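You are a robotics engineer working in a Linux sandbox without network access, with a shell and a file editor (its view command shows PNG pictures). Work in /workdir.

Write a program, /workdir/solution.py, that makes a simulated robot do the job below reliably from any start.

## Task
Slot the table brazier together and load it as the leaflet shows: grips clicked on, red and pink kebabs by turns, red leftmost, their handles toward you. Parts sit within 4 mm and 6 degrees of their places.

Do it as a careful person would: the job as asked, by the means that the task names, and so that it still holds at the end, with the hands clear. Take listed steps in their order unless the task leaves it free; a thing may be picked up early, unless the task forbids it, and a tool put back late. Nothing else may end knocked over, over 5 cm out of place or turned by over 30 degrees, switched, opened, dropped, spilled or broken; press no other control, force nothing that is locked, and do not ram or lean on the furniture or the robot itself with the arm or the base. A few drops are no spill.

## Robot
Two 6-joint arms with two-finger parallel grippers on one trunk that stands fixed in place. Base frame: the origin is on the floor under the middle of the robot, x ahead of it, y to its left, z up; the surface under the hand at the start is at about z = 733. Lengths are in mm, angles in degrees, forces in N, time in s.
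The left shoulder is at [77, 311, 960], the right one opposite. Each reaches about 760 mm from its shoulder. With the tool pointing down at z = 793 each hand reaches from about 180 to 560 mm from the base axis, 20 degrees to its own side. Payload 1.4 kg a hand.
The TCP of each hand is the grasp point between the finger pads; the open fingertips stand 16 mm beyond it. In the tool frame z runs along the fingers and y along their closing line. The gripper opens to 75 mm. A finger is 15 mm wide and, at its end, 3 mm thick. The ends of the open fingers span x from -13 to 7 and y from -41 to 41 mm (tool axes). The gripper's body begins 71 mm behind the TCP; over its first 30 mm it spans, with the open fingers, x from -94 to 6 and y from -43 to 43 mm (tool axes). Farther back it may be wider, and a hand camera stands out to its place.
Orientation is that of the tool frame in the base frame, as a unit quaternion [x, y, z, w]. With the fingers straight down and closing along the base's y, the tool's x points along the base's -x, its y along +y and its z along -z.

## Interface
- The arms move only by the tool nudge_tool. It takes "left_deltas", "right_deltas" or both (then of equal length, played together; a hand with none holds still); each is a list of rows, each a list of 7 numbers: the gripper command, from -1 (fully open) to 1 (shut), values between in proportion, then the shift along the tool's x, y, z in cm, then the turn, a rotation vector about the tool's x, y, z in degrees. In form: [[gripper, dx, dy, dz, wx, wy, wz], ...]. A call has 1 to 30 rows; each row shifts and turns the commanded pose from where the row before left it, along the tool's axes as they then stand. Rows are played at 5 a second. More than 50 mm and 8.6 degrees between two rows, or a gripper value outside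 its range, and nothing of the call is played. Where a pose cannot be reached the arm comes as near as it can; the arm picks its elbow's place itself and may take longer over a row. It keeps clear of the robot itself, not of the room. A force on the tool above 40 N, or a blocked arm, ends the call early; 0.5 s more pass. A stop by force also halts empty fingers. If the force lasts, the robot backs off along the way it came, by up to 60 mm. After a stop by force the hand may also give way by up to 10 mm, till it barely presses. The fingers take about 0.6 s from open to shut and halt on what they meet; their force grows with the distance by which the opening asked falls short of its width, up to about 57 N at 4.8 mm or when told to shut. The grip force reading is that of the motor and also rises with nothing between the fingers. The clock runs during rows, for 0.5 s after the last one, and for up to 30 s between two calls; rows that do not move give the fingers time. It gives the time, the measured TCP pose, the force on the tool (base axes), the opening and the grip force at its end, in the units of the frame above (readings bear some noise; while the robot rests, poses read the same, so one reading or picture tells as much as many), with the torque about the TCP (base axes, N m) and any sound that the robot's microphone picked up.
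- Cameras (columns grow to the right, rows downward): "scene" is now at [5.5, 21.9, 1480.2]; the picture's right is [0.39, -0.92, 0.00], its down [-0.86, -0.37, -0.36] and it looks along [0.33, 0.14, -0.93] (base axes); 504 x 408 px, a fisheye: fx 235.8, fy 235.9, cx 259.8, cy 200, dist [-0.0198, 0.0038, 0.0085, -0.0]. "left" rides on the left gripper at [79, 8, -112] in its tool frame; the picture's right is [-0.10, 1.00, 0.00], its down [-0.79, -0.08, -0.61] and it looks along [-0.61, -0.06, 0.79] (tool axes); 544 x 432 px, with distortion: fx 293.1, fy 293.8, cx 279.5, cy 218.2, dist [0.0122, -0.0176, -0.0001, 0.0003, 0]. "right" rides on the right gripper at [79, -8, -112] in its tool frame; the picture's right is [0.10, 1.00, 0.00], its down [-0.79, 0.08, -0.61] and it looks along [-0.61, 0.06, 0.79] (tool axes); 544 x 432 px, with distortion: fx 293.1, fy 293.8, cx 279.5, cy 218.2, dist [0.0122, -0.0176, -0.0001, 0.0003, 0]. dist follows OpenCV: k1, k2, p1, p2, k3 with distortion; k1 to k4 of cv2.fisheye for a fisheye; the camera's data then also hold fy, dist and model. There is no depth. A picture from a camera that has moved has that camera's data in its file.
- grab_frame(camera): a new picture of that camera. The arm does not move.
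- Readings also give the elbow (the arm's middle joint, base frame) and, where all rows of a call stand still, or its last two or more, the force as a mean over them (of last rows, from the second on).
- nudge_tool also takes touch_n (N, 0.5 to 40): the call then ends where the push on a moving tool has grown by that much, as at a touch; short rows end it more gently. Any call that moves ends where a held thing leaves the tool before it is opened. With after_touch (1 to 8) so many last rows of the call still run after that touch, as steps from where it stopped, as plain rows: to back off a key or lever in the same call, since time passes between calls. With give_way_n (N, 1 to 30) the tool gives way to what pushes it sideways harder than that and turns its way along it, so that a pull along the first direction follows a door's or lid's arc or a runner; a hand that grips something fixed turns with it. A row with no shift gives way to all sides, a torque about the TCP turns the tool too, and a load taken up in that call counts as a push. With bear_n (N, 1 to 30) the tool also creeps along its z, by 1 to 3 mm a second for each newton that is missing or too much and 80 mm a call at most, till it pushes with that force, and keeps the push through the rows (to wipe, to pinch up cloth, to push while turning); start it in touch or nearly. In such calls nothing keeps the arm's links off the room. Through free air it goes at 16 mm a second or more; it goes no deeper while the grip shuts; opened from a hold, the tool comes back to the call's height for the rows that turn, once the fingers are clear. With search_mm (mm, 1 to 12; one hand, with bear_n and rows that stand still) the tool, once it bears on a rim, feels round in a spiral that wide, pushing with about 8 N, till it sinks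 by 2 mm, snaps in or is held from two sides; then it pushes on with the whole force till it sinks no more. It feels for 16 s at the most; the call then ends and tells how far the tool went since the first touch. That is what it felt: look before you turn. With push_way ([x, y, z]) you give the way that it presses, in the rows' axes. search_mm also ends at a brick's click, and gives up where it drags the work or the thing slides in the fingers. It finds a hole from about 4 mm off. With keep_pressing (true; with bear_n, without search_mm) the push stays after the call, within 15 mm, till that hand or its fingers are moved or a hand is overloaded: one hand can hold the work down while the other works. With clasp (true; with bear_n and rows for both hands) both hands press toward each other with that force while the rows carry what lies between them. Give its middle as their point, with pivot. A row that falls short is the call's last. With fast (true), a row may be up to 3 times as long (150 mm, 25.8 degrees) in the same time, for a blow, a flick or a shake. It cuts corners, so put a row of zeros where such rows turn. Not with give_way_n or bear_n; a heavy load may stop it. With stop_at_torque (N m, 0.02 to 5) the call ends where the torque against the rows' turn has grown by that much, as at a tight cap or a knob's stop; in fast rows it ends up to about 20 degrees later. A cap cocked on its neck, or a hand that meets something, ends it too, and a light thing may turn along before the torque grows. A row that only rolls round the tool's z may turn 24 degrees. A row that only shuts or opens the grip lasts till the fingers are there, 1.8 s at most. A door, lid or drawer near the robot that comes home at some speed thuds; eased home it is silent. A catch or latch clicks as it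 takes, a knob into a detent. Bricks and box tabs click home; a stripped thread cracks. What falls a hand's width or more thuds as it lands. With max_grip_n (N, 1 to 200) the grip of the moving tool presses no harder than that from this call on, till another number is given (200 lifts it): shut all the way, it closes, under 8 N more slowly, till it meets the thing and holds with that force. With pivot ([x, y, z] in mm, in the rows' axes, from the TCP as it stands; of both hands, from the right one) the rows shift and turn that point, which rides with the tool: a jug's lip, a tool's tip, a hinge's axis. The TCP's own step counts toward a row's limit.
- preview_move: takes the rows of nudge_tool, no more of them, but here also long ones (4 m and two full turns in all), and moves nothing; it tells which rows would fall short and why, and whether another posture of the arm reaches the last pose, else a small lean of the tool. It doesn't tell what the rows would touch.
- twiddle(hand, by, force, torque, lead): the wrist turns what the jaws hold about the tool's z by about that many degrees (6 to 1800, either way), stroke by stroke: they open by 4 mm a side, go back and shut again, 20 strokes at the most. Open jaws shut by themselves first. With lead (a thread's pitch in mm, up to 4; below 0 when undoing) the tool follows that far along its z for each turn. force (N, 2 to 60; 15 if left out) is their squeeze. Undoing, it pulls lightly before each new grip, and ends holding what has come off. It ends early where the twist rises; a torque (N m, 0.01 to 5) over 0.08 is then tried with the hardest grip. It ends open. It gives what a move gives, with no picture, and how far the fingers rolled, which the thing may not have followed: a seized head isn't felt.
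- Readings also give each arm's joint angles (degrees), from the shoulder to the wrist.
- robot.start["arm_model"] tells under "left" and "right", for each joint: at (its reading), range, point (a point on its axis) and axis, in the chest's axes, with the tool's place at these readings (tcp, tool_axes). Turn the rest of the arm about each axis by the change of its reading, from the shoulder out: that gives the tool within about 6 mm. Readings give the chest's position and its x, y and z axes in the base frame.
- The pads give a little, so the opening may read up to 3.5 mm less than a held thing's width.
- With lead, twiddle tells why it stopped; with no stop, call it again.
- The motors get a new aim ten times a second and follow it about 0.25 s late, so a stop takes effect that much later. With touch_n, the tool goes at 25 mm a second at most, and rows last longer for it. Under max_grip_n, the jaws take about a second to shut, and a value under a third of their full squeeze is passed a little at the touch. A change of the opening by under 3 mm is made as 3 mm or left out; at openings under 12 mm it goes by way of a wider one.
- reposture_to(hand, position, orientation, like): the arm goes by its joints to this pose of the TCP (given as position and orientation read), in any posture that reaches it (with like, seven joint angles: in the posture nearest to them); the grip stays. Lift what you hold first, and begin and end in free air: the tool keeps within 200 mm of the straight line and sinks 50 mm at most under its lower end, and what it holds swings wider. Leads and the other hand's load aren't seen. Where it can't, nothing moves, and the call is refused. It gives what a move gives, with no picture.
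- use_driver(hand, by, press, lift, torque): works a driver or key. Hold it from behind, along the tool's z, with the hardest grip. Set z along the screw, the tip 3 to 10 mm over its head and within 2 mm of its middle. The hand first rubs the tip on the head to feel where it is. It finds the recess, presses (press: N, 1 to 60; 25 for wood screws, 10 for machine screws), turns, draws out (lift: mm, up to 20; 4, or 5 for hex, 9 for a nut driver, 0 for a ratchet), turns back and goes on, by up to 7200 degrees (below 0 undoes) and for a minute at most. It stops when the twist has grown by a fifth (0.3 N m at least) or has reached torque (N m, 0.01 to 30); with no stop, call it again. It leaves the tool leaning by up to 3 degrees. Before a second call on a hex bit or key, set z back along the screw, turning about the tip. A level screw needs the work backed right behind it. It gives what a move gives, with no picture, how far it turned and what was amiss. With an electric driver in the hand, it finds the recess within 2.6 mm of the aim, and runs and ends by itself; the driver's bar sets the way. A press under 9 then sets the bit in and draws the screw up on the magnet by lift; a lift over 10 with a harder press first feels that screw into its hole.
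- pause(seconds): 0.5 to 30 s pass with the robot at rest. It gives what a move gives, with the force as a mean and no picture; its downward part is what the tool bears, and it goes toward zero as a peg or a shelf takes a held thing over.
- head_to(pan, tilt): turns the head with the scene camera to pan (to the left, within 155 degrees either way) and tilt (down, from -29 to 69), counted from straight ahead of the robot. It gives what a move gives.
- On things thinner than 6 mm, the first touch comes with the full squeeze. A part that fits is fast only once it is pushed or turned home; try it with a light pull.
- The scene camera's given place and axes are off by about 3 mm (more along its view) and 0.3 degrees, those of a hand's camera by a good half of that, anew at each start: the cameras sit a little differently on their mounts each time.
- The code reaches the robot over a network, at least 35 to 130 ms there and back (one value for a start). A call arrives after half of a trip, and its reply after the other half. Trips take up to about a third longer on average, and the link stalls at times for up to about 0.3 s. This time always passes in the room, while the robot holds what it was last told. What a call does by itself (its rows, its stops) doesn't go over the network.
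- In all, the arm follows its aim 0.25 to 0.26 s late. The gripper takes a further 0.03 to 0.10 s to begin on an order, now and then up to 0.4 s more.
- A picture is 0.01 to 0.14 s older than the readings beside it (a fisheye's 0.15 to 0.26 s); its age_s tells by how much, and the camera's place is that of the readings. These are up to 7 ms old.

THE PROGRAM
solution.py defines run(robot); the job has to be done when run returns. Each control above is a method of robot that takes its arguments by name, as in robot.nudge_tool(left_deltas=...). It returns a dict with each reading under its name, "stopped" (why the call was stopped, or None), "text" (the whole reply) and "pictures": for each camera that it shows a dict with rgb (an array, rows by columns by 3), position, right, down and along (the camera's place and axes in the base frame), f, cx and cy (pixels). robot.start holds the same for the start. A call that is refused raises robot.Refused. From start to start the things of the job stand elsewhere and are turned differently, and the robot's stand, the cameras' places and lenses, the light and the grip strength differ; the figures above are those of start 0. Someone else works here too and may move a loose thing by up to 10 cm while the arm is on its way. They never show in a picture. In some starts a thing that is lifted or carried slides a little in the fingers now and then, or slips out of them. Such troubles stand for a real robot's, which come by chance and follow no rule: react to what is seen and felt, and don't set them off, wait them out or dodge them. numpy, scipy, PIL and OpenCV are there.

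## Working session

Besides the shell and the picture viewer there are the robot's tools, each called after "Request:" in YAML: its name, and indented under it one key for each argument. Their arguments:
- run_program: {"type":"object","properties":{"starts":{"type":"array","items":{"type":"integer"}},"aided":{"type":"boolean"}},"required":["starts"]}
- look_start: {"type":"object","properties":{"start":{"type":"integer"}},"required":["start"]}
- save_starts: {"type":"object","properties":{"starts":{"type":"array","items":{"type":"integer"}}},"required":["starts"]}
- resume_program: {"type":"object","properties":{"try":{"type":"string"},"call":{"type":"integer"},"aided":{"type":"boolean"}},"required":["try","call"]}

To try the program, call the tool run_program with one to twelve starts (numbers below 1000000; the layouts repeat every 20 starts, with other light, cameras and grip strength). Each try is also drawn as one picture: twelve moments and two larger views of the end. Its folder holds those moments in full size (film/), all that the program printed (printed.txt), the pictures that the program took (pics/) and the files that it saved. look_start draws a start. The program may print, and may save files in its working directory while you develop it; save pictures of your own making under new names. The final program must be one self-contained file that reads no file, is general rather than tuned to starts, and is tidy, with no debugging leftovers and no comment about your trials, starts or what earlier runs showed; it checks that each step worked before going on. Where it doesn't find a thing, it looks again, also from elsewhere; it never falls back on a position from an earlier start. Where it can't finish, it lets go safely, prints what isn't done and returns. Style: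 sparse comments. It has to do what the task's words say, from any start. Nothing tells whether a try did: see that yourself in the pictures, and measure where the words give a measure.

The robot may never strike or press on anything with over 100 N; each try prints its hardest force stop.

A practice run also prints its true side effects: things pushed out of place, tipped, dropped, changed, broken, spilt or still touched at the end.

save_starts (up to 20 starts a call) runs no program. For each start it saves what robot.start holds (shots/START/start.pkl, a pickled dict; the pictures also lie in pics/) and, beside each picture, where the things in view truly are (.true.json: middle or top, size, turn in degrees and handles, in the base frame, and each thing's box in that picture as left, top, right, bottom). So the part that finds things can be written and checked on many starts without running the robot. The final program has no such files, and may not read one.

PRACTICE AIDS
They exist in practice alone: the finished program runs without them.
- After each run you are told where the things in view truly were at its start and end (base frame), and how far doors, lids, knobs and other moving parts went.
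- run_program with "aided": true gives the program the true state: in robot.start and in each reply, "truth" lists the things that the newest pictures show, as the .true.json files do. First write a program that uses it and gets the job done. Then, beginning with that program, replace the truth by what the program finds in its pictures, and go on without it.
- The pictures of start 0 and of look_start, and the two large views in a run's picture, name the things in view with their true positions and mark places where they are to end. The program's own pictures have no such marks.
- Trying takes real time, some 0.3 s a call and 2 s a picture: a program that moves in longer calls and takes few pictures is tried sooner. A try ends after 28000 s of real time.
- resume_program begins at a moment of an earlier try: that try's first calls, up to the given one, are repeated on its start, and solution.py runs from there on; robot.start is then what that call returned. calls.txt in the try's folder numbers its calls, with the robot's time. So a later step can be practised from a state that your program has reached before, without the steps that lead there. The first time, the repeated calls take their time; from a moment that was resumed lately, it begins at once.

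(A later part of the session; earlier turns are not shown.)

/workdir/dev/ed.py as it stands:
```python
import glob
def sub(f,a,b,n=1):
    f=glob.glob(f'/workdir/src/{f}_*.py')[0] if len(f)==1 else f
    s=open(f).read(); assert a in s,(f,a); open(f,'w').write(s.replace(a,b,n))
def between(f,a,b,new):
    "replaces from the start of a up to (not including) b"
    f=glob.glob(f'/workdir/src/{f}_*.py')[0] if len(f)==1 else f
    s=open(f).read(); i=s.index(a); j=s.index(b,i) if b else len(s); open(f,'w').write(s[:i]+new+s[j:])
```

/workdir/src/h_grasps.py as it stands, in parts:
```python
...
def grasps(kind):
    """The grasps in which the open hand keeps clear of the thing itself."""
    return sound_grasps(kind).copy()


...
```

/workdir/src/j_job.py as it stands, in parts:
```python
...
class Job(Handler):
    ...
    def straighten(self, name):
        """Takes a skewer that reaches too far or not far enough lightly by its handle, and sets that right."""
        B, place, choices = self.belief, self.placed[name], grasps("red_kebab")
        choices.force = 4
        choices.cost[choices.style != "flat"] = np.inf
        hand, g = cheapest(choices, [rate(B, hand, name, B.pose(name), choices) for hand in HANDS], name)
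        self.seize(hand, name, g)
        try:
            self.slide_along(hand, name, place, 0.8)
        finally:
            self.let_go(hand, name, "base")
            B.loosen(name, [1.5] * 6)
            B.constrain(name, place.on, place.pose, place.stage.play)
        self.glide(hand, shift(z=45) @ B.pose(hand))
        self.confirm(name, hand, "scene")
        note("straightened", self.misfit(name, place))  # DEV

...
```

```bash
cd /workdir; cat src/b_shapes.py; cat src/h_grasps.py
```

```text
from a_geometry import *  # DEV


# ---------------------------------------------------------------- shapes

# Log brightness, log red/green and log green/blue, relative to the table top.
WOOD, DARK, BROWN, RED, PINK, WHITE, ANY = range(7)
COLOURS = np.array([[0, 0, 0], [-0.8, -0.18, -0.33], [-0.4, 0.11, -0.04], [-0.45, 0.5, -0.3], [0.15, 0.05, -0.26],
                    [0.12, -0.18, -0.27], [0, 0, 0]])
UPRIGHT = turn("x", 90)
LENGTHWISE = frame((0, 1, 0), (0, 0, 1), (1, 0, 0))


class Shape:
    """Convex solids, for collisions and hiding, and the edges that a camera can see."""

    def __init__(self):
        self.solids, self.lines, self.slack = [], [], 0.35

    def solid(self, points, colour):
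        self.solids.append((np.asarray(points, float), colour))

    def block(self, xs, ys, zs, colour, edges=False):
        self.solid(list(itertools.product(xs, ys, zs)), colour)
        if edges:
            self.prism([(xs[0], ys[0]), (xs[1], ys[0]), (xs[1], ys[1]), (xs[0], ys[1])], zs, colour)

    def line(self, a, b, normals, colour, widths=(99, 99)):
        self.lines.append((np.array(a, float), np.array(b, float), unit(normals), widths, colour, self.slack))

    def prism(self, outline, span, colour, at=np.eye(4), solid=False, ends=(0, 1), face=99, creases=True):
        """Edges of an outline, drawn out along z of `at`. The material lies to the left of the outline."""
        a = np.array(outline, float)
        loops = [carry(at, np.c_[a, np.full(len(a), z)]) for z in span]
        step = np.roll(loops[0], -1, 0) - loops[0]
        axis, depth = at[:3, 2], span[1] - span[0]
        out = unit(np.cross(step, axis))
        for i in range(len(a)):
            for end in ends:
                self.line(loops[end][i], loops[end][i] + step[i], (out[i], axis * (2 * end - 1)), colour,
                          (depth, face))
            if depth > 6:
                self.line(loops[0][i], loops[1][i], (out[i - 1], out[i]), colour,
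                          norm(step[[i - 1, i]]) * creases)
        if solid:
            self.solid(np.vstack(loops), colour)

    def lathe(self, profile, colour, sides=10):
        """A round body along x, from its radii along it. Only its outline counts, and not its ends."""
        rings = np.array([np.c_[np.full(sides, x), circle(r, sides)] for x, r in profile])
        ahead = np.roll(rings, -1, 1)
        out = np.cross((ahead - rings)[:-1], np.diff(rings, axis=0))
        for k, i in np.ndindex(out.shape[:2]):
            self.line(rings[k, i], rings[k + 1, i], out[k, [i - 1, i]], colour, (0, 0))
            if k:
                self.line(rings[k, i], ahead[k, i], out[k - 1:k + 1, i], colour, (0, 0))
        self.solid(np.vstack(rings), colour)

    def finish(self, spacing=12.0):
        self.hulls = [hull(points.tobytes(), spacing) for points, _ in self.solids]
        self.planes = np.vstack([planes for planes, _ in self.hulls])
        self.counts = np.array([len(planes) for planes, _ in self.hulls])
        self.colours = np.array([colour for _, colour in self.solids])
        self.skin = np.vstack([skin for _, skin in self.hulls])
        self.corners = np.vstack([points for points, _ in self.solids])
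        self.middle = (self.corners.min(0) + self.corners.max(0)) / 2
        self.radius = norm(self.corners - self.middle).max()
        rows = []
        for k, (a, b, normals, widths, colour, slack) in enumerate(self.lines):
            length = norm(b - a)
            n = int(np.clip(length / 3, 1, 6 + length / 10))
            rows += [np.r_[a + (b - a) * (i + 0.75) / (n + 0.5), (b - a) / length, normals.ravel(), widths,
                           length / n, colour, k + slack / 10] for i in range(n)]
        self.samples = np.array(rows).reshape(-1, 17)
        return self


@functools.lru_cache(maxsize=4000)
def hull(raw, spacing):
    """Face planes of a convex solid, and points spread over its edges and faces."""
    points = np.frombuffer(raw).reshape(-1, 3)
    convex = ConvexHull(points)
    planes = convex.equations[np.unique(convex.equations.round(3), axis=0, return_index=True)[1]]
    skin = [points]
    pairs = {tuple(sorted(pair)) for face in convex.simplices for pair in itertools.combinations(face, 2)}
    for i, j in sorted(pairs):
        faces = (np.abs(points[[i, j]] @ planes[:, :3].T + planes[:, 3]) < 0.05).all(0).sum()
        n = int(norm(points[i] - points[j]) / (spacing if faces > 1 else 2 * spacing))
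        skin.append(np.linspace(points[i], points[j], n + 2)[1:-1])
    skin = np.vstack(skin)
    extra = skin[len(points):]
    extra = extra[np.unique((extra / (0.6 * spacing)).round(), axis=0, return_index=True)[1]]
    return planes, np.vstack([points, extra])


def mirrored(half):
    return half + [(-x, z) for x, z in half[::-1]]


def rounded(x, y, r, n=4):
    quarter = [(x - r + r * np.cos(t * DEG), y - r + r * np.sin(t * DEG)) for t in np.linspace(0, 90, n)]
    return mirrored([(a, -b) for a, b in quarter[::-1]] + quarter)


def circle(r, n, x=0.0, y=0.0, phase=0.0):
    t = (phase + np.arange(n) * 360 / n) * DEG
    return np.c_[x + r * np.cos(t), y + r * np.sin(t)]


FLOOR, END_X, SIDE_Y, LEDGE, TAB_TOP, SIDE_RISE, NOTCH = 9.0, 122.0, 65.0, 35.0, 125.0, 30.0, 67.0
NOTCHES, HOLES = (-95, -57, -19, 19, 57, 95), np.array([(x, 0, 28) for x in range(-90, 91, 30)])


def base_shape():
    s = Shape()
    s.block((-148, 148), (-100.5, 100.5), (4, FLOOR), DARK)
    s.prism(rounded(150, 102.5, 10), (12, 17.3), DARK, ends=(1,), face=0)
    for a in (1, -1):
        s.block((-144, 144), sorted((a * 98.5, a * 102.5)), (5.5, 17.3), DARK)
        s.block(sorted((a * 146, a * 150)), (-96, 96), (5.5, 17.3), DARK)
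        for b in (1, -1):
            x0, x1 = a * END_X - 8, a * END_X + 8
            s.block((x0, x1), sorted((b * 70, b * 97)), (FLOOR, 29), ANY)
            for x, out in ((x0, -1), (x1, 1)):
                s.line((x, b * 70, 29), (x, b * 97, 29), ((out, 0, 0), UP), ANY, (25, 4))
            s.line((x0, b * 97, 29), (x1, b * 97, 29), ((0, b, 0), UP), ANY, (25, 4))
    s.slack = 1.3
    s.prism(rounded(150, 102.5, 10), (10, 15), DARK, ends=(0,))
    return s.finish(20)


def end_plate_shape():
    s = Shape()
    s.prism(mirrored([(90, 0), (90, 91), (86, 95), (70, 95), (67, 92), (67, 60), (63, 60), (63, 92), (60, 95),
                      (15, 95), (15, 121), (11, TAB_TOP)]), (-1.5, 1.5), DARK, UPRIGHT)
    for xs, zs in [((-90, 90), (0, 60)), ((-63, 63), (60, 95)), ((67, 90), (60, 95)), ((-90, -67), (60, 95)),
                   ((-15, 15), (95, TAB_TOP))]:
        s.block(xs, (-1.5, 1.5), zs, DARK)
    s.block((-45, 45), (-16, 16), (LEDGE - 4, LEDGE), DARK, edges=True)
    return s.finish()


def side_plate_shape():
    s = Shape()
    half = [(117, 0), (120, 3), (120, 30), (124, 30), (124, 3), (127, 0), (140, 0), (140, 71), (136, 75)]
    for x in NOTCHES[:2:-1]:
        half += [(x + 9, 75), (x + 6, NOTCH), (x - 6, NOTCH), (x - 9, 75)]
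    s.prism(mirrored(half), (-1.5, 1.5), ANY, UPRIGHT)
    for x, _, z in HOLES:
        s.prism(circle(4.5, 8, x, z)[::-1], (-1.5, 1.5), ANY, UPRIGHT)
    for xs, zs in [((-120, 120), (0, 30)), ((124, 140), (0, 30)), ((-140, -124), (0, 30)), ((-140, 140), (30, NOTCH))]:
        s.block(xs, (-1.5, 1.5), zs, ANY)
    for a, b in zip((-148,) + NOTCHES, NOTCHES + (148,)):
        s.block((a + 8, b - 8), (-1.5, 1.5), (NOTCH, 75), ANY)
    return s.finish()


def grate_shape():
    s = Shape()
    s.prism(mirrored([(113.7, -58.4), (113.7, 58.4)]), (0, 3), DARK, face=7)
    bars = np.linspace(-55.3, 55.3, 9)
    for y in bars:
        s.block((-114, 114), (y - 3, y + 3), (0, 3), DARK)
    for x in (-110, 0, 110):
        s.block((x - 3.7, x + 3.7), (-58.4, 58.4), (0, 3), DARK)
    for a in (1, -1):
        x0, x1 = sorted((a * 3.5, a * 106.2))
        for y0, y1 in zip(bars[:-1] + 3, bars[1:] - 3):
            s.prism([(x0, y0), (x0, y1), (x1, y1), (x1, y0)], (0, 3), DARK, face=7)
        for y in (-22.5, 22.5):
            s.block(sorted((a * 36, a * 97)), (y - 3, y + 3), (3, 12), DARK)
    s.block((-2.2, 2.2), (-13.5, 13.5), (3, 31.5), DARK, edges=True)
    return s.finish(20)


def briquette_shape():
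    s = Shape()
    s.prism(circle(18, 6), (-43, 43), DARK, LENGTHWISE, solid=True)
    return s.finish()


def grip_shape():
    s = Shape()
    s.prism(mirrored([(29.6, 0.4), (29.6, 25.6)]), (-6.1, 6.1), BROWN, UPRIGHT, solid=True)
    return s.finish(8)


MEAT = {RED: [(-52, 14.4), (52, 14.4)], PINK: [(-55.3, 6), (-49.8, 12.2), (45.8, 12.2), (52.3, 6)]}


def kebab_shape(meat, roll=np.eye(4)):
    s = Shape()
    s.slack = 0.55
    s.prism(rounded(7.3, 6.1, 2.5, 3), (-159.3, -96), BROWN, roll @ LENGTHWISE, solid=True, face=0, creases=False)
    for a, b in ((-96, -48), (48, 89.5)):
        s.prism([(a, -4.6), (b, -4.6), (b, 4.6), (a, 4.6)], (-1, 1), ANY, roll, solid=True)
    s.slack = 1.3
    s.lathe(MEAT[meat], meat)
    return s.finish()


def tray_shape():
    s = Shape()
    s.block((-142, 142), (-149, 149), (0, 4), WHITE)
    s.slack = 1.2
    s.prism(rounded(144, 151, 14), (3, 10), WHITE, face=0)
    for a in (1, -1):
        s.block((-138, 138), sorted((a * 147, a * 151)), (0, 11), WHITE)
        s.block(sorted((a * 140, a * 144)), (-145, 145), (0, 11), WHITE)
    return s.finish(30)


RACK_PITCH, RACK_FLOOR = 55.0, 6.0


def rack_shape():
    s = Shape()
    for x in (-40, 40):
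        s.block((x - 9, x + 9), (-28, 3 * RACK_PITCH + 28), (0, RACK_FLOOR), ANY)
        for k in range(4):
            s.block((x - 9, x + 9), (k * RACK_PITCH - 11, k * RACK_PITCH + 11), (RACK_FLOOR, 22), ANY)
    return s.finish(30)


def leaflet_shape():
    s = Shape()
    s.prism(mirrored([(210, 0), (210, 306)]), (-5, 0), WHITE, turn("x", 59), solid=True, ends=(1,))
    s.solid([(x, y, z) for x in (-210, 210) for y, z in ((5, 0), (160, 0), (160, 250))], WHITE)
    return s.finish(60)


SHAPES = dict(base=base_shape(), end_plate=end_plate_shape(), side_plate=side_plate_shape(), grate=grate_shape(),
              briquette=briquette_shape(), grip=grip_shape(), red_kebab=kebab_shape(RED), pink_kebab=kebab_shape(PINK),
              tray=tray_shape(), rack=rack_shape(), leaflet=leaflet_shape())
# A skewer that has fallen may lie with its blade on edge.
ON_EDGE = dict(red_kebab=kebab_shape(RED, UPRIGHT), pink_kebab=kebab_shape(PINK, UPRIGHT))

# Corners of the finger on the +y side, with its pad at y = 0.
FINGER_OUTER = np.array([[6.4, 2.2, 16], [6.2, 6.9, -9.7], [7.3, 18.5, -41.5], [7.8, 22.1, -51.7]])
FINGER_BACK = np.array([[-5.2, 0, 15.8], [-17.6, 0, 1.6], [-33.4, 1.2, -14.5]])


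@functools.lru_cache(maxsize=200)
def hand_shape(hand, opening):
    s = Shape()
    for a in (1, -1):
        def moved(points):
            return (np.array(points, float) + (0, opening / 2, 0)) * (1, a, 1)
        s.solid(moved([(x, y, z) for z, thick, back in ((16, 3, -5.5), (-10, 6.5, -33))
                       for x in (6.5, back) for y in (0, thick)]), DARK)
        s.solid(moved([(x, y, z) for z, thick, back in ((-10, 6.5, -33), (-53, 23, -80))
                       for x in (6.5, back) for y in (0, thick)]), DARK)
        s.solid(moved(list(itertools.product((-94, 6.5), (-35 if a == SIDE[hand] else 2, 23), (-70, -53)))), DARK)
        for p, q in zip(FINGER_OUTER, FINGER_OUTER[1:]):
            s.line(*moved([p, q]), ((1, 0, 0), (0, a, 0.2)), DARK)
        for p, q in zip(FINGER_BACK, FINGER_BACK[1:]):
            s.line(*moved([p, q]), ((0, -a, 0), (-0.7, 0, 0.7)), DARK)
    s.block((-94, 10), (-43, 43), (-82, -68), DARK)
    s.block((-94, -73), (-20, 20), (-103, -82), DARK)
    s.solid([(x, y, z) for x, y in circle(31, 8, -44) for z in (-195, -82)], DARK)
    s.body = len(s.solids)
    s.block((73, 99), (8 * SIDE[hand] - 13, 8 * SIDE[hand] + 13), (-132, -106), DARK)
    s.block((-15, 73), (-8, 8), (-145, -125), DARK)
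    return s.finish(10)
from g_looking import *  # DEV


# ---------------------------------------------------------------- grasps

X_AXIS, Y_AXIS = np.eye(3)[:2]
GRASP = np.dtype([("pose", float, (4, 4)), ("held", float, (4, 4)), ("style", "U5")] + [
    (field, float) for field in ("cost", "give", "run", "push", "lift", "width", "opening", "force")])
TIP_GAP = 1.5


def span(limit, step):
    return np.arange(-limit, limit + 1, step)


def grasp(pose, held, style, cost, width, opening, give=0.0, run=12.0, push=0.0, lift=40.0, force=200):
    """The tool comes along its z for `run`, to `pose` on the thing and `push` beyond; once lifted, it is at `held`."""
    return tuple(map(locals().get, GRASP.names))


def pinches(points, closing, leans, bite, width, opening, cost=0.0, style="flat", at=np.eye(4), **more):
    """Tool poses on a thing. The fingertips reach `bite` past a point, or up to `give` less where the table is in
    the way, and lean from the thing's upright about the closing line."""
    rows = []
    for (k, point), y, lean in itertools.product(enumerate(points), (closing, -closing), leans):
        T = at @ frame(np.cross(UP, y), y, -UP, point) @ turn("y", lean) @ shift(z=bite - 16)
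        rows.append(grasp(T, T, style, cost + 0.5 * (k > 0), width, opening, **more))
    return rows


def ledge_pinches():
    """Pinches on the ledge of a fallen end plate. Taken askew, the plate turns square to the pads as it lifts."""
    rows = []
    for face, sign, skew, lean in itertools.product((1, -1), (1, -1), span(35, 5), span(45, 15)):
        y, z = sign * UP, -face * Y_AXIS
        square = frame(np.cross(y, z), y, z, (0, face * 9.5, LEDGE - 2))
        T = square @ turn("x", skew) @ turn("y", lean)
        width = 4 * np.cos(skew * DEG) + 12.5 * abs(np.sin(skew * DEG))
        opening = 2 * round(max(width + 9, 19) / 2)
        tips = np.array(list(itertools.product((-5.5, 6.5), (-opening / 2 - 3, opening / 2 + 3), (16,))))
        depth = ((face * carry(T, tips)[:, 1]).min() - 2) / -(face * T[1, 2])
        push = (opening - width) / 2 * abs(np.tan(skew * DEG)) + 2
        held = square @ turn("y", lean) @ shift(z=-10 - abs(skew) / 10)
        cost = 2 + (skew / 18) ** 2 + (lean / 40) ** 2
        rows.append(grasp(T @ shift(z=depth), held, "skew", cost, 4, opening, push=push, lift=75))
    return rows


def rims(*places):
    return [shift(x, 0, z) @ turn("y", angle) for x, z, angle in places]


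FEET = rims((0, 0, 180), (60, 0, 180), (-60, 0, 180))
END_RIMS = rims((90, 15, 90), (-90, 15, -90), (0, TAB_TOP, 0), (46, 95, 0), (-46, 95, 0), (79, 95, 0), (-79, 95, 0))
TEETH = rims(*[(x, 75, 0) for x in span(76, 38)])


def rim_pinches(places):
    """Pinches on the raised rims of a fallen plate, askew like those on a ledge."""
    rows = []
    for rim, skew in itertools.product(places, (22, 29, 36, 43, -22, -29, -36, -43)):
        for square, *_ in pinches([(0, 0, 0)], Y_AXIS, span(40, 20), 14, 3, 20, at=rim):
            T = square @ shift(z=9) @ turn("x", skew) @ shift(z=-9)
            cost = 2.5 + (skew / 20) ** 2 + (skew / 40) ** 20 + abs(rim[0, 3]) / 60
            rows.append(grasp(T, square, "skew", cost, 3, 20, run=28, lift=110))
    return rows


FOOT_PINCHES = [row for rim in FEET for row in pinches([(0, 0, 0)], Y_AXIS, span(40, 20), 24, 3, 24, 1, at=rim)]
GRASPS = dict(
    base=pinches([(x, y, 14) for x in (0, 60, -60) for y in (101, -101)], Y_AXIS, span(20, 10), 3, 3, 22)
    + pinches([(x, 0, 14) for x in (148.5, -148.5)], X_AXIS, span(20, 10), 3, 3, 22),
    end_plate=pinches([(0, 0, 84), (0, 0, 96), (35, 0, 72), (-35, 0, 72)], Y_AXIS, span(50, 10), 8, 3, 24)
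    + pinches([(0, 0, 110)], X_AXIS, span(40, 10), 8, 30, 46, 1.5, "edge")
    + FOOT_PINCHES + ledge_pinches() + rim_pinches(FEET + END_RIMS),
    side_plate=[row for z, cost in ((42, 0), (55, 0.8)) for row in pinches(
        [(0, 0, z), (38, 0, z), (-38, 0, z)], Y_AXIS, span(54, 9), 10, 3, 22, cost)]
    + FOOT_PINCHES + rim_pinches(FEET + TEETH),
    grate=pinches([(0, 0, 19)], X_AXIS, span(32, 8), 11, 5.5, 28, lift=90),
    briquette=[row for opening, cost in ((60, 0), (48, 0.8)) for row in pinches(
        [(0, 0, 0), (22, 0, 0), (-22, 0, 0)], Y_AXIS, span(60, 10), 11, 36, opening, cost, "edge", give=7, force=20)]
    + [row for roll, width in ((0, 36), (30, 31), (-30, 31)) for row in pinches(
        [(x, 0, 0) for x in (0, 15, -15, 30, -30)], Y_AXIS, span(40, 20), 1, width, width + 10, 3, "edge",
        turn("x", roll), force=20)],
    grip=pinches([(0, 0, 16)], Y_AXIS, span(40, 10), 11, 13, 30, give=4)
    + [row for at in turn("x", [90, -90]) for row in
       pinches([(0, 0, 0)], X_AXIS, span(30, 10), 6, 60, 75, 0, "ends", shift(z=10) @ at, give=5)
       + pinches([(0, 0, 0)], Y_AXIS, span(15, 15), 6, 26, 42, 0, "width", shift(z=13) @ at, give=5)]
    + pinches([(0, 0, 0)], X_AXIS, span(40, 10), 8, 60, 75, 2, "ends", shift(z=6) @ turn("x", 180)),
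    red_kebab=pinches([(-112, 0, 0), (-125, 0, 0)], Y_AXIS, span(48, 8), 11, 16.5, 32, give=4, force=22)
    + [row for bite, cost in ((9, 4), (1, 5)) for row in pinches(
        [(-20, 0, 0), (-41, 0, 0)], Y_AXIS, span(48, 12), bite, 28, 40, cost, "edge", force=6)],
    # Mince dents under any grip that could hold the skewer level by its handle. It rolls square to the pads.
    pink_kebab=[(turn("x", roll) @ pose, *rest) for roll, bite, far, cost in (
        (0, 11, -41, 0), (0, 6, -41, 1.2), (10, 6, -41, 2), (-10, 6, -41, 2), (0, 1, -5, 5))
        for pose, *rest in pinches([(-20, 0, 0), (far, 0, 0)], Y_AXIS, span(48, 8), bite, 23, 32, cost, "edge",
                                   give=max(bite - 5, 0), force=4)])


@functools.lru_cache
def sound_grasps(kind):
    def sound(g):
        hand, own = hand_shape("left", g.opening), carry(inv(g.pose @ shift(z=g.push)), SHAPES[kind].skin)
        body = inside(hand, own[own[:, 2] < -67]).min(initial=9)
        return body > 1 and inside(SHAPES[kind], carry(g.pose, hand.skin)).min() > 0.2

    choices = np.array(GRASPS[kind], GRASP).view(np.recarray)
    return choices[list(map(sound, choices))]


def grasps(kind):
    """The grasps in which the open hand keeps clear of the thing itself."""
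    return sound_grasps(kind).copy()


def lowest(hand, tools, openings):
    """Height over the table of the open hand's lowest corner."""
    out = np.zeros(len(tools))
    for size in set(openings):
        out[openings == size] = carry(tools[openings == size], hand_shape(hand, size).corners)[..., 2].min(-1)
    return out - TABLE


def grasps_at(hand, kind, T):
    """The grasps on a thing at T that its support leaves room for."""
    choices = grasps(kind)
    tools = T @ choices.pose
    height = carry(T, SHAPES[kind].corners)[:, 2].min() - TABLE
    support = height * (height > 2) * (choices.give > 0)
    back = np.maximum(support + TIP_GAP - lowest(hand, tools, choices.opening), 0) / np.maximum(-tools[:, 2, 2], 1e-3)
    choices.cost[(choices.style == "skew") & (T[2, 2] > 0.9)] = np.inf
    choices.cost += np.where((back <= choices.give) & (tools[:, 2, 2] < -0.3), 0.2 * back, np.inf)
    retreat = shift(z=-np.minimum(back, choices.give))
    choices.pose, choices.held = choices.pose @ retreat, choices.held @ retreat
    return choices


def grounded(shape, T):
    return shift(z=TABLE - carry(T, shape.corners)[..., 2].min(-1)) @ T


def settled(shape, T):
    """The pose that a thing left nearly upright on the table rocks into."""
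    return grounded(shape, shift(*T[:3, 3]) @ turn("z", heading(T)) if T[2, 2] > 0.9 else T)


def headroom(belief, name, T, tools):
    """The lift that brings the fingertips clear of the thing's top."""
    return carry(T, belief.shape(name).corners)[:, 2].max() - carry(tools, [(0, 0, 16)])[..., 0, 2] + 15


def tilt(tools):
    return np.arccos(np.clip(-tools[..., 2, 2], -1, 1)) / DEG


def awkwardness(belief, hand, tools, lifted, least=2.5):
    """Cost of working with the tool in these poses; infinite out of reach."""
    spare = np.minimum(belief.solve(hand, tools)[1], belief.solve(hand, lifted)[1])
    clear = body_room(carry(tools, [(86, 0, -119)]))[..., 0] > 9
    return np.where(clear & (spare > least), (tilt(tools) / 40) ** 2 + 8 / np.maximum(spare, 1), np.inf)


def rate(belief, hand, name, T, choices, rise=0.0, least=2.5, tightest=2.0):
    """Cost of each grasp while the thing is at T; infinite where it cannot be done."""
    tools = T @ choices.pose
    lifted = shift(z=np.maximum(headroom(belief, name, T, tools), np.maximum(choices.lift, rise))) @ tools
    cost = awkwardness(belief, hand, tools @ shift(z=choices.push), lifted @ shift(z=choices.push), least)
    possible = np.isfinite(cost + choices.cost) & (lowest(hand, tools, choices.opening) > 0)
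    cost[~possible] = np.inf
    ignore = [name, OTHER[hand]] + ["tray"] * ("kebab" in name)
    for size in set(choices.opening[possible]):
        k = np.flatnonzero((choices.opening == size) & possible)
        poses = np.array([tools[k], lifted[k], tools[k] @ shift(z=-choices.run[k])])
        room = clearance(belief, hand, poses, size, ignore, {}, 12, 12).min(0)
        cost[k] += np.where(room > tightest, 0.2 * (12 - room), np.inf)
    return cost


def straddles(belief, names, tools, openings):
    """Whether a rim of one of the named things would come between the fingertips."""
    tips = np.column_stack(grid((-5.5, 6.5), np.linspace(-0.55, 0.55, 25), 16))
    tips = np.einsum("nij,npj->npi", tools[:, :3, :3], tips * (1 + np.outer(openings - 1, Y_AXIS))[:, None])
    return distance_to(belief, names, tips + tools[:, None, :3, 3] + 2 * UP, 5).min(1) < 0


def burden(belief, name, others):
    """Cost for other things that lie in the way of lifting this one."""
    lifted = carry(shift(z=np.arange(8, 60, 2.5)) @ belief.pose(name), belief.shape(name).skin)
    return min((distance_to(belief, set(others) - {name}, lifted, 5) < 0).sum() / 4, 20)


def taking_costs(giver, hold, local, choices, costs):
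    """Adds to the costs of the other hand's grasps for nearness to a hand that holds the thing at `local`."""
    costs = np.array(costs)
    for size in set(choices.opening[np.isfinite(costs)]):
        k = np.flatnonzero((choices.opening == size) & np.isfinite(costs))
        tools = local @ choices.pose[k] @ shift(z=[[0], [-25], [-50]])
        points = carry(tools, hand_shape(OTHER[giver], size).skin)
        apart = np.min([inside(hand_shape(giver, w), points).min((0, 2)) for w in (hold.width, hold.opening)], 0)
        costs[k] += np.where(apart > 7.5, 30 / np.maximum(apart, 1), np.inf)
    return costs
```

```bash
cd /workdir/dev; python3 - <<'EOF'
from ed import *
sub('j','''        """Takes a skewer that reaches too far or not far enough lightly by its handle, and sets that right."""
        B, place, choices = self.belief, self.placed[name], grasps("red_kebab")
        choices.force = 4
        choices.cost[choices.style != "flat"] = np.inf
''','''        """Takes light hold of a skewer that reaches too far or not far enough, and sets that right."""
        B, place, choices = self.belief, self.placed[name], grasps(KINDS[name])
        choices.force = 4
''')
EOF
cd ..; OFFSET="all=9" bash dev/go.sh 078_start402 347; cat dev/go.sh
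```

```text
RESUME=('078_start402',347)
STEPS=999
OFFSET=dict(all=9)
#!/bin/bash
# usage: go.sh [run ck [steps]]  -> writes the dev driver as solution.py
cd /workdir; cp dev/driver.py solution.py
if [ -n "$2" ]; then sed -i "s/^RESUME=None/RESUME=('$(basename runs/$1*)',$2)/" solution.py; fi
if [ -n "$3" ]; then sed -i "s/^STEPS=999/STEPS=$3/" solution.py; fi
grep -E "^(RESUME|STEPS)" solution.py
if [ -n "$DROPS" ]; then sed -i "s/^DROPS={}/DROPS=dict($DROPS)/" solution.py; grep ^DROPS solution.py; fi

if [ -n "$TOPPLE" ]; then sed -i "s/^TOPPLE={}/TOPPLE=dict($TOPPLE)/" solution.py; grep ^TOPPLE solution.py; fi
if [ -n "$OFFSET" ]; then sed -i "s/^OFFSET={}/OFFSET=dict($OFFSET)/" solution.py; grep ^OFFSET solution.py; fi
if [ -n "$UNTIL" ]; then sed -i "s/^UNTIL=99/UNTIL=$UNTIL/" solution.py; grep ^UNTIL solution.py; fi
```

Request:
resume_program:
  try: "078_start402"
  call: 347
  aided: true

```text
start 402: the program ran to its end; ended at 1070 s after 258 calls; force stops 0; side effects: none; picture: runs/083_start402/film.png
truly, at the start (base frame, mm): brazier base middle [454.0, 22.0, 747.0], turned -91.0 degrees; brazier end plate middle [500.0, 330.0, 801.0], turned -90.0 degrees; notched side plate middle [390.0, 330.0, 776.0], turned -90.0 degrees; brazier end plate middle [630.0, 291.0, 750.0], turned 16.0 degrees; notched side plate middle [445.0, 330.0, 776.0], turned -90.0 degrees; coal grate middle [290.0, 341.0, 749.0], turned 95.0 degrees; charcoal briquette middle [255.0, -1.0, 749.0], turned -130.0 degrees; charcoal briquette middle [251.0, -118.0, 749.0], turned 87.0 degrees; lamb cube kebab middle [434.0, -199.0, 751.0], turned -84.0 degrees; minced kebab middle [444.0, -293.0, 751.0], turned -84.0 degrees; lamb cube kebab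 middle [439.0, -246.0, 751.0], turned -84.0 degrees; minced kebab middle [458.0, -433.0, 751.0], turned -84.0 degrees; lamb cube kebab middle [453.0, -386.0, 751.0], turned -84.0 degrees; minced kebab middle [449.0, -340.0, 751.0], turned -84.0 degrees; wooden carrying grip middle [236.0, -213.0, 739.0], turned -39.0 degrees; wooden carrying grip middle [243.0, -406.0, 746.0], turned -109.0 degrees
truly, at the end (base frame, mm): brazier base middle [454.0, 22.0, 747.0], turned -91.0 degrees; brazier end plate middle [454.0, 144.0, 803.0], turned 179.0 degrees; notched side plate middle [388.0, 23.0, 808.0], turned 89.0 degrees; brazier end plate middle [452.0, -100.0, 803.0], turned -1.0 degrees; notched side plate middle [518.0, 22.0, 808.0], turned 89.0 degrees; coal grate middle [453.0, 23.0, 791.0], turned 89.0 degrees; charcoal briquette middle [452.0, -46.0, 795.0], turned -91.0 degrees; charcoal briquette middle [454.0, 90.0, 795.0], turned 89.0 degrees; lamb cube kebab middle [418.0, 41.0, 839.0], turned -91.0 degrees; minced kebab middle [418.0, -72.0, 839.0], turned -91.0 degrees; lamb cube kebab middle [418.0, -33.0, 839.0], turned -91.0 degrees; minced kebab middle [417.0, 81.0, 839.0], turned -91.0 degrees; lamb cube kebab middle [419.0, 118.0, 839.0], turned -91.0 degrees; minced kebab middle [420.0, 5.0, 839.0], turned -91.0 degrees; wooden carrying grip middle [454.0, 144.0, 863.0], turned 180.0 degrees; wooden carrying grip middle [452.0, -100.0, 863.0], turned -1.0 degrees
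the brazier is assembled and loaded
MEASURED worst 3.0 mm (pink), 1 deg
tilt 0
```

```bash
cd /workdir/dev; grep -nE "along|straight|reconsider|closed|setback" ../runs/083_start402/printed.txt | head -60; ls ../runs/083_start402; grep -nE "along|straight|reconsider|setback" ../runs/083_start402/log* | head -70
```

```text
calls.txt
ck347.pk
ck357.pk
ck369.pk
ck386.pk
ck396.pk
ck409.pk
ck418.pk
ck430.pk
ck453.pk
ck471.pk
ck480.pk
ck493.pk
ck511.pk
ck521.pk
ck533.pk
ck553.pk
ck563.pk
ck575.pk
ck593.pk
ck604.pk
dev.log
film
film.png
log.pkl
obs
pics
printed.txt
solution.pygrep: ../runs/083_start402/log.pkl: binary file matches
```

```bash
cd /workdir/dev; grep -nE "along|straight|reconsider|setback|closed|placed" ../runs/083_start402/dev.log | cut -c1-150 | head -80
```

```text
5:    closed 15.1 [ 0.4 -0.5 -0.3  0.2 -0.2 -0.3]
19:    along [-0.5  0.7 -0.5 -0.2 -0.   0.4]
20:    along [-0.5  0.7 -0.5 -0.2 -0.   0.4]
21:    along [-0.5  0.7 -0.5 -0.2 -0.   0.4]
24:    placed [-0.7  0.2  0.2 -0.5  0.   0.2]
28:    reconsider red_kebab1 [np.float64(0.71), np.float64(0.68)] [-3.4 -1.4 -0.1  0.1 -0.   0.3]
31:    closed 15.4 [-0.2  0.6 -0.4  0.1  0.1 -0.1]
32:    along [-3.9 -1.2 -0.1  0.2 -0.  -0. ]
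33:    along [-0.3 -0.1  0.3  0.1  0.   0.2]
34:    along [-0.3 -0.1  0.3  0.1  0.   0.2]
36:    straightened [-0.2 -0.2  0.1  0.   0.1  0.1]
41:    closed 15.0 [ 1.6  0.  -0.3  0.1 -0.   0.3]
53:    along [ 0.2  0.5  0.7  0.1 -0.4 -0.1]
54:    along [ 0.2  0.5  0.7  0.1 -0.4 -0.1]
55:    along [ 0.2  0.5  0.7  0.1 -0.4 -0.1]
58:    placed [ 1.6  0.1  0.2 -0.8  0.1 -0.1]
63:    closed 15.1 [ 0.9 -0.1 -0.5  0.1 -0.  -0.1]
75:    along [ 0.4  1.2 -0.6 -0.  -0.1  0.2]
76:    along [ 0.4  1.2 -0.6 -0.  -0.1  0.2]
77:    along [ 0.4  1.2 -0.6 -0.  -0.1  0.2]
80:    placed [ 0.5  0.5 -0.1 -0.5  0.3  0.3]
84:    reconsider red_kebab2 [np.float64(0.73), np.float64(0.75)] [-3.1 -1.   0.2 -0.1 -0.2 -0.1]
87:    reconsider red_kebab3 [np.float64(0.71), np.float64(0.7)] [ 4.9  1.5 -0.5 -2.6 -0.3  0. ]
90:    closed 15.4 [ 0.7 -0.7 -1.6  0.1  0.3  0.1]
91:    along [-3.4  0.2  0.3  0.  -0.1  0. ]
92:    along [-0.9  0.5  0.6  0.1 -0.1  0.1]
93:    along [-0.4  0.7  1.6  0.1 -0.1  0.1]
95:    straightened [-0.7 -0.   0.3  0.7  0.2  0. ]
99:    reconsider red_kebab3 [np.float64(0.71), np.float64(0.67)] [ 5.5  1.5 -0.5 -1.2 -0.2  0.1]
102:    closed 15.4 [-0.1  1.1 -0.1 -0.5  0.1  0.2]
103:    along [ 5.6 -0.1 -0.1 -0.6 -0.1  0.2]
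104:    along [ 2.6  0.8  1.7  0.  -0.6  0. ]
105:    along [ 1.3  1.3  2.3  0.  -0.6  0. ]
107:    straightened [ 0.1  0.4  0.1 -0.5  0.  -0.1]
112:    closed 22.9 [ 1.1  0.4 -0.8 -0.2 -0.2 -0.2]
124:    along [-0.6  0.2 -0.9  0.1 -0.1  0. ]
125:    along [-0.6  0.2 -0.9  0.1 -0.1  0. ]
126:    along [-0.6  0.2 -0.9  0.1 -0.1  0. ]
129:    placed [ 0.7  0.   0.2 -0.4 -0.1 -0.1]
133:    reconsider pink_kebab2 [np.float64(0.82), np.float64(0.79)] [-4.7 -0.1  0.1  0.7  0.1 -0.1]
136:    closed 24.1 [-1.  -1.7 -2.2 -0.2 -0.  -0. ]
137:    along [-5.2  1.7  0.5 -0.1  0.1 -0.1]
138:    along [-2.2  1.2  2.  -0.1  0.  -0.1]
139:    along [-0.7  1.5  2.1 -0.1 -0.1 -0.1]
141:    straightened [-0.9  0.5  0.5  0.1 -0.1 -0. ]
146:    closed 22.5 [ 2.3  0.7 -0.2 -0.1  0.2 -0.3]
158:    along [-0.3  0.6 -0.4  0.1 -0.1 -0.2]
159:    along [-0.3  0.6 -0.4  0.1 -0.1 -0.2]
160:    along [-0.3  0.6 -0.4  0.1 -0.1 -0.2]
163:    placed [-0.6  0.1  0.2  0.1  0.  -0. ]
167:    reconsider pink_kebab3 [np.float64(0.84), np.float64(0.8)] [ 6.   0.3 -0.3  1.1  0.1 -0.2]
170:    closed 23.4 [-0.1  0.5 -0.   0.   0.2 -0.4]
171:    along [ 5.4 -0.1 -0.1  0.2 -0.  -0.3]
172:    along [ 2.3 -0.8  0.9 -0.1 -0.2 -0. ]
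173:    along [ 1.4 -1.1  1.5 -0.1 -0.2 -0.1]
175:    straightened [ 1.7 -0.4  0.6  0.1 -0.2 -0.1]
180:    closed 23.6 [ 0.9  0.7 -1.5  0.  -0.1 -0.4]
192:    along [ 0.3  1.1 -0.  -0.1 -0.   0.1]
193:    along [ 0.3  1.1 -0.  -0.1 -0.   0.1]
194:    along [ 0.3  1.1 -0.  -0.1 -0.   0.1]
197:    placed [-0.   0.5 -0.1  0.5  0.2  0.1]
201:    reconsider pink_kebab1 [np.float64(0.79), np.float64(0.75)] [ 7.5  1.4 -0.1 -0.7  0.1  0.2]
204:    closed 23.7 [-0.6  0.2 -0.7 -0.1 -0.2  0.4]
205:    along [  7.2   0.9   0.1 -10.2  -0.2   0.3]
206:    along [ 2.5  2.2  1.7 -9.8 -0.5 -0. ]
207:    along [ 0.5  1.2  1.1 -9.9 -0.4  0.1]
209:    straightened [ 0.2 -0.   0.4 -6.8 -0.  -0.1]
213:    reconsider pink_kebab1 [np.float64(0.84), np.float64(0.82)] [ 1.2  0.5 -0.2 -2.3  0.2  0. ]
```

```bash
cd /workdir; cp -r src bak/src_ctx24_start; bash dev/go.sh; df -h . | tail -1
```

```text
RESUME=None
STEPS=999
/dev/vda        252G   18G   64G  23% /
```

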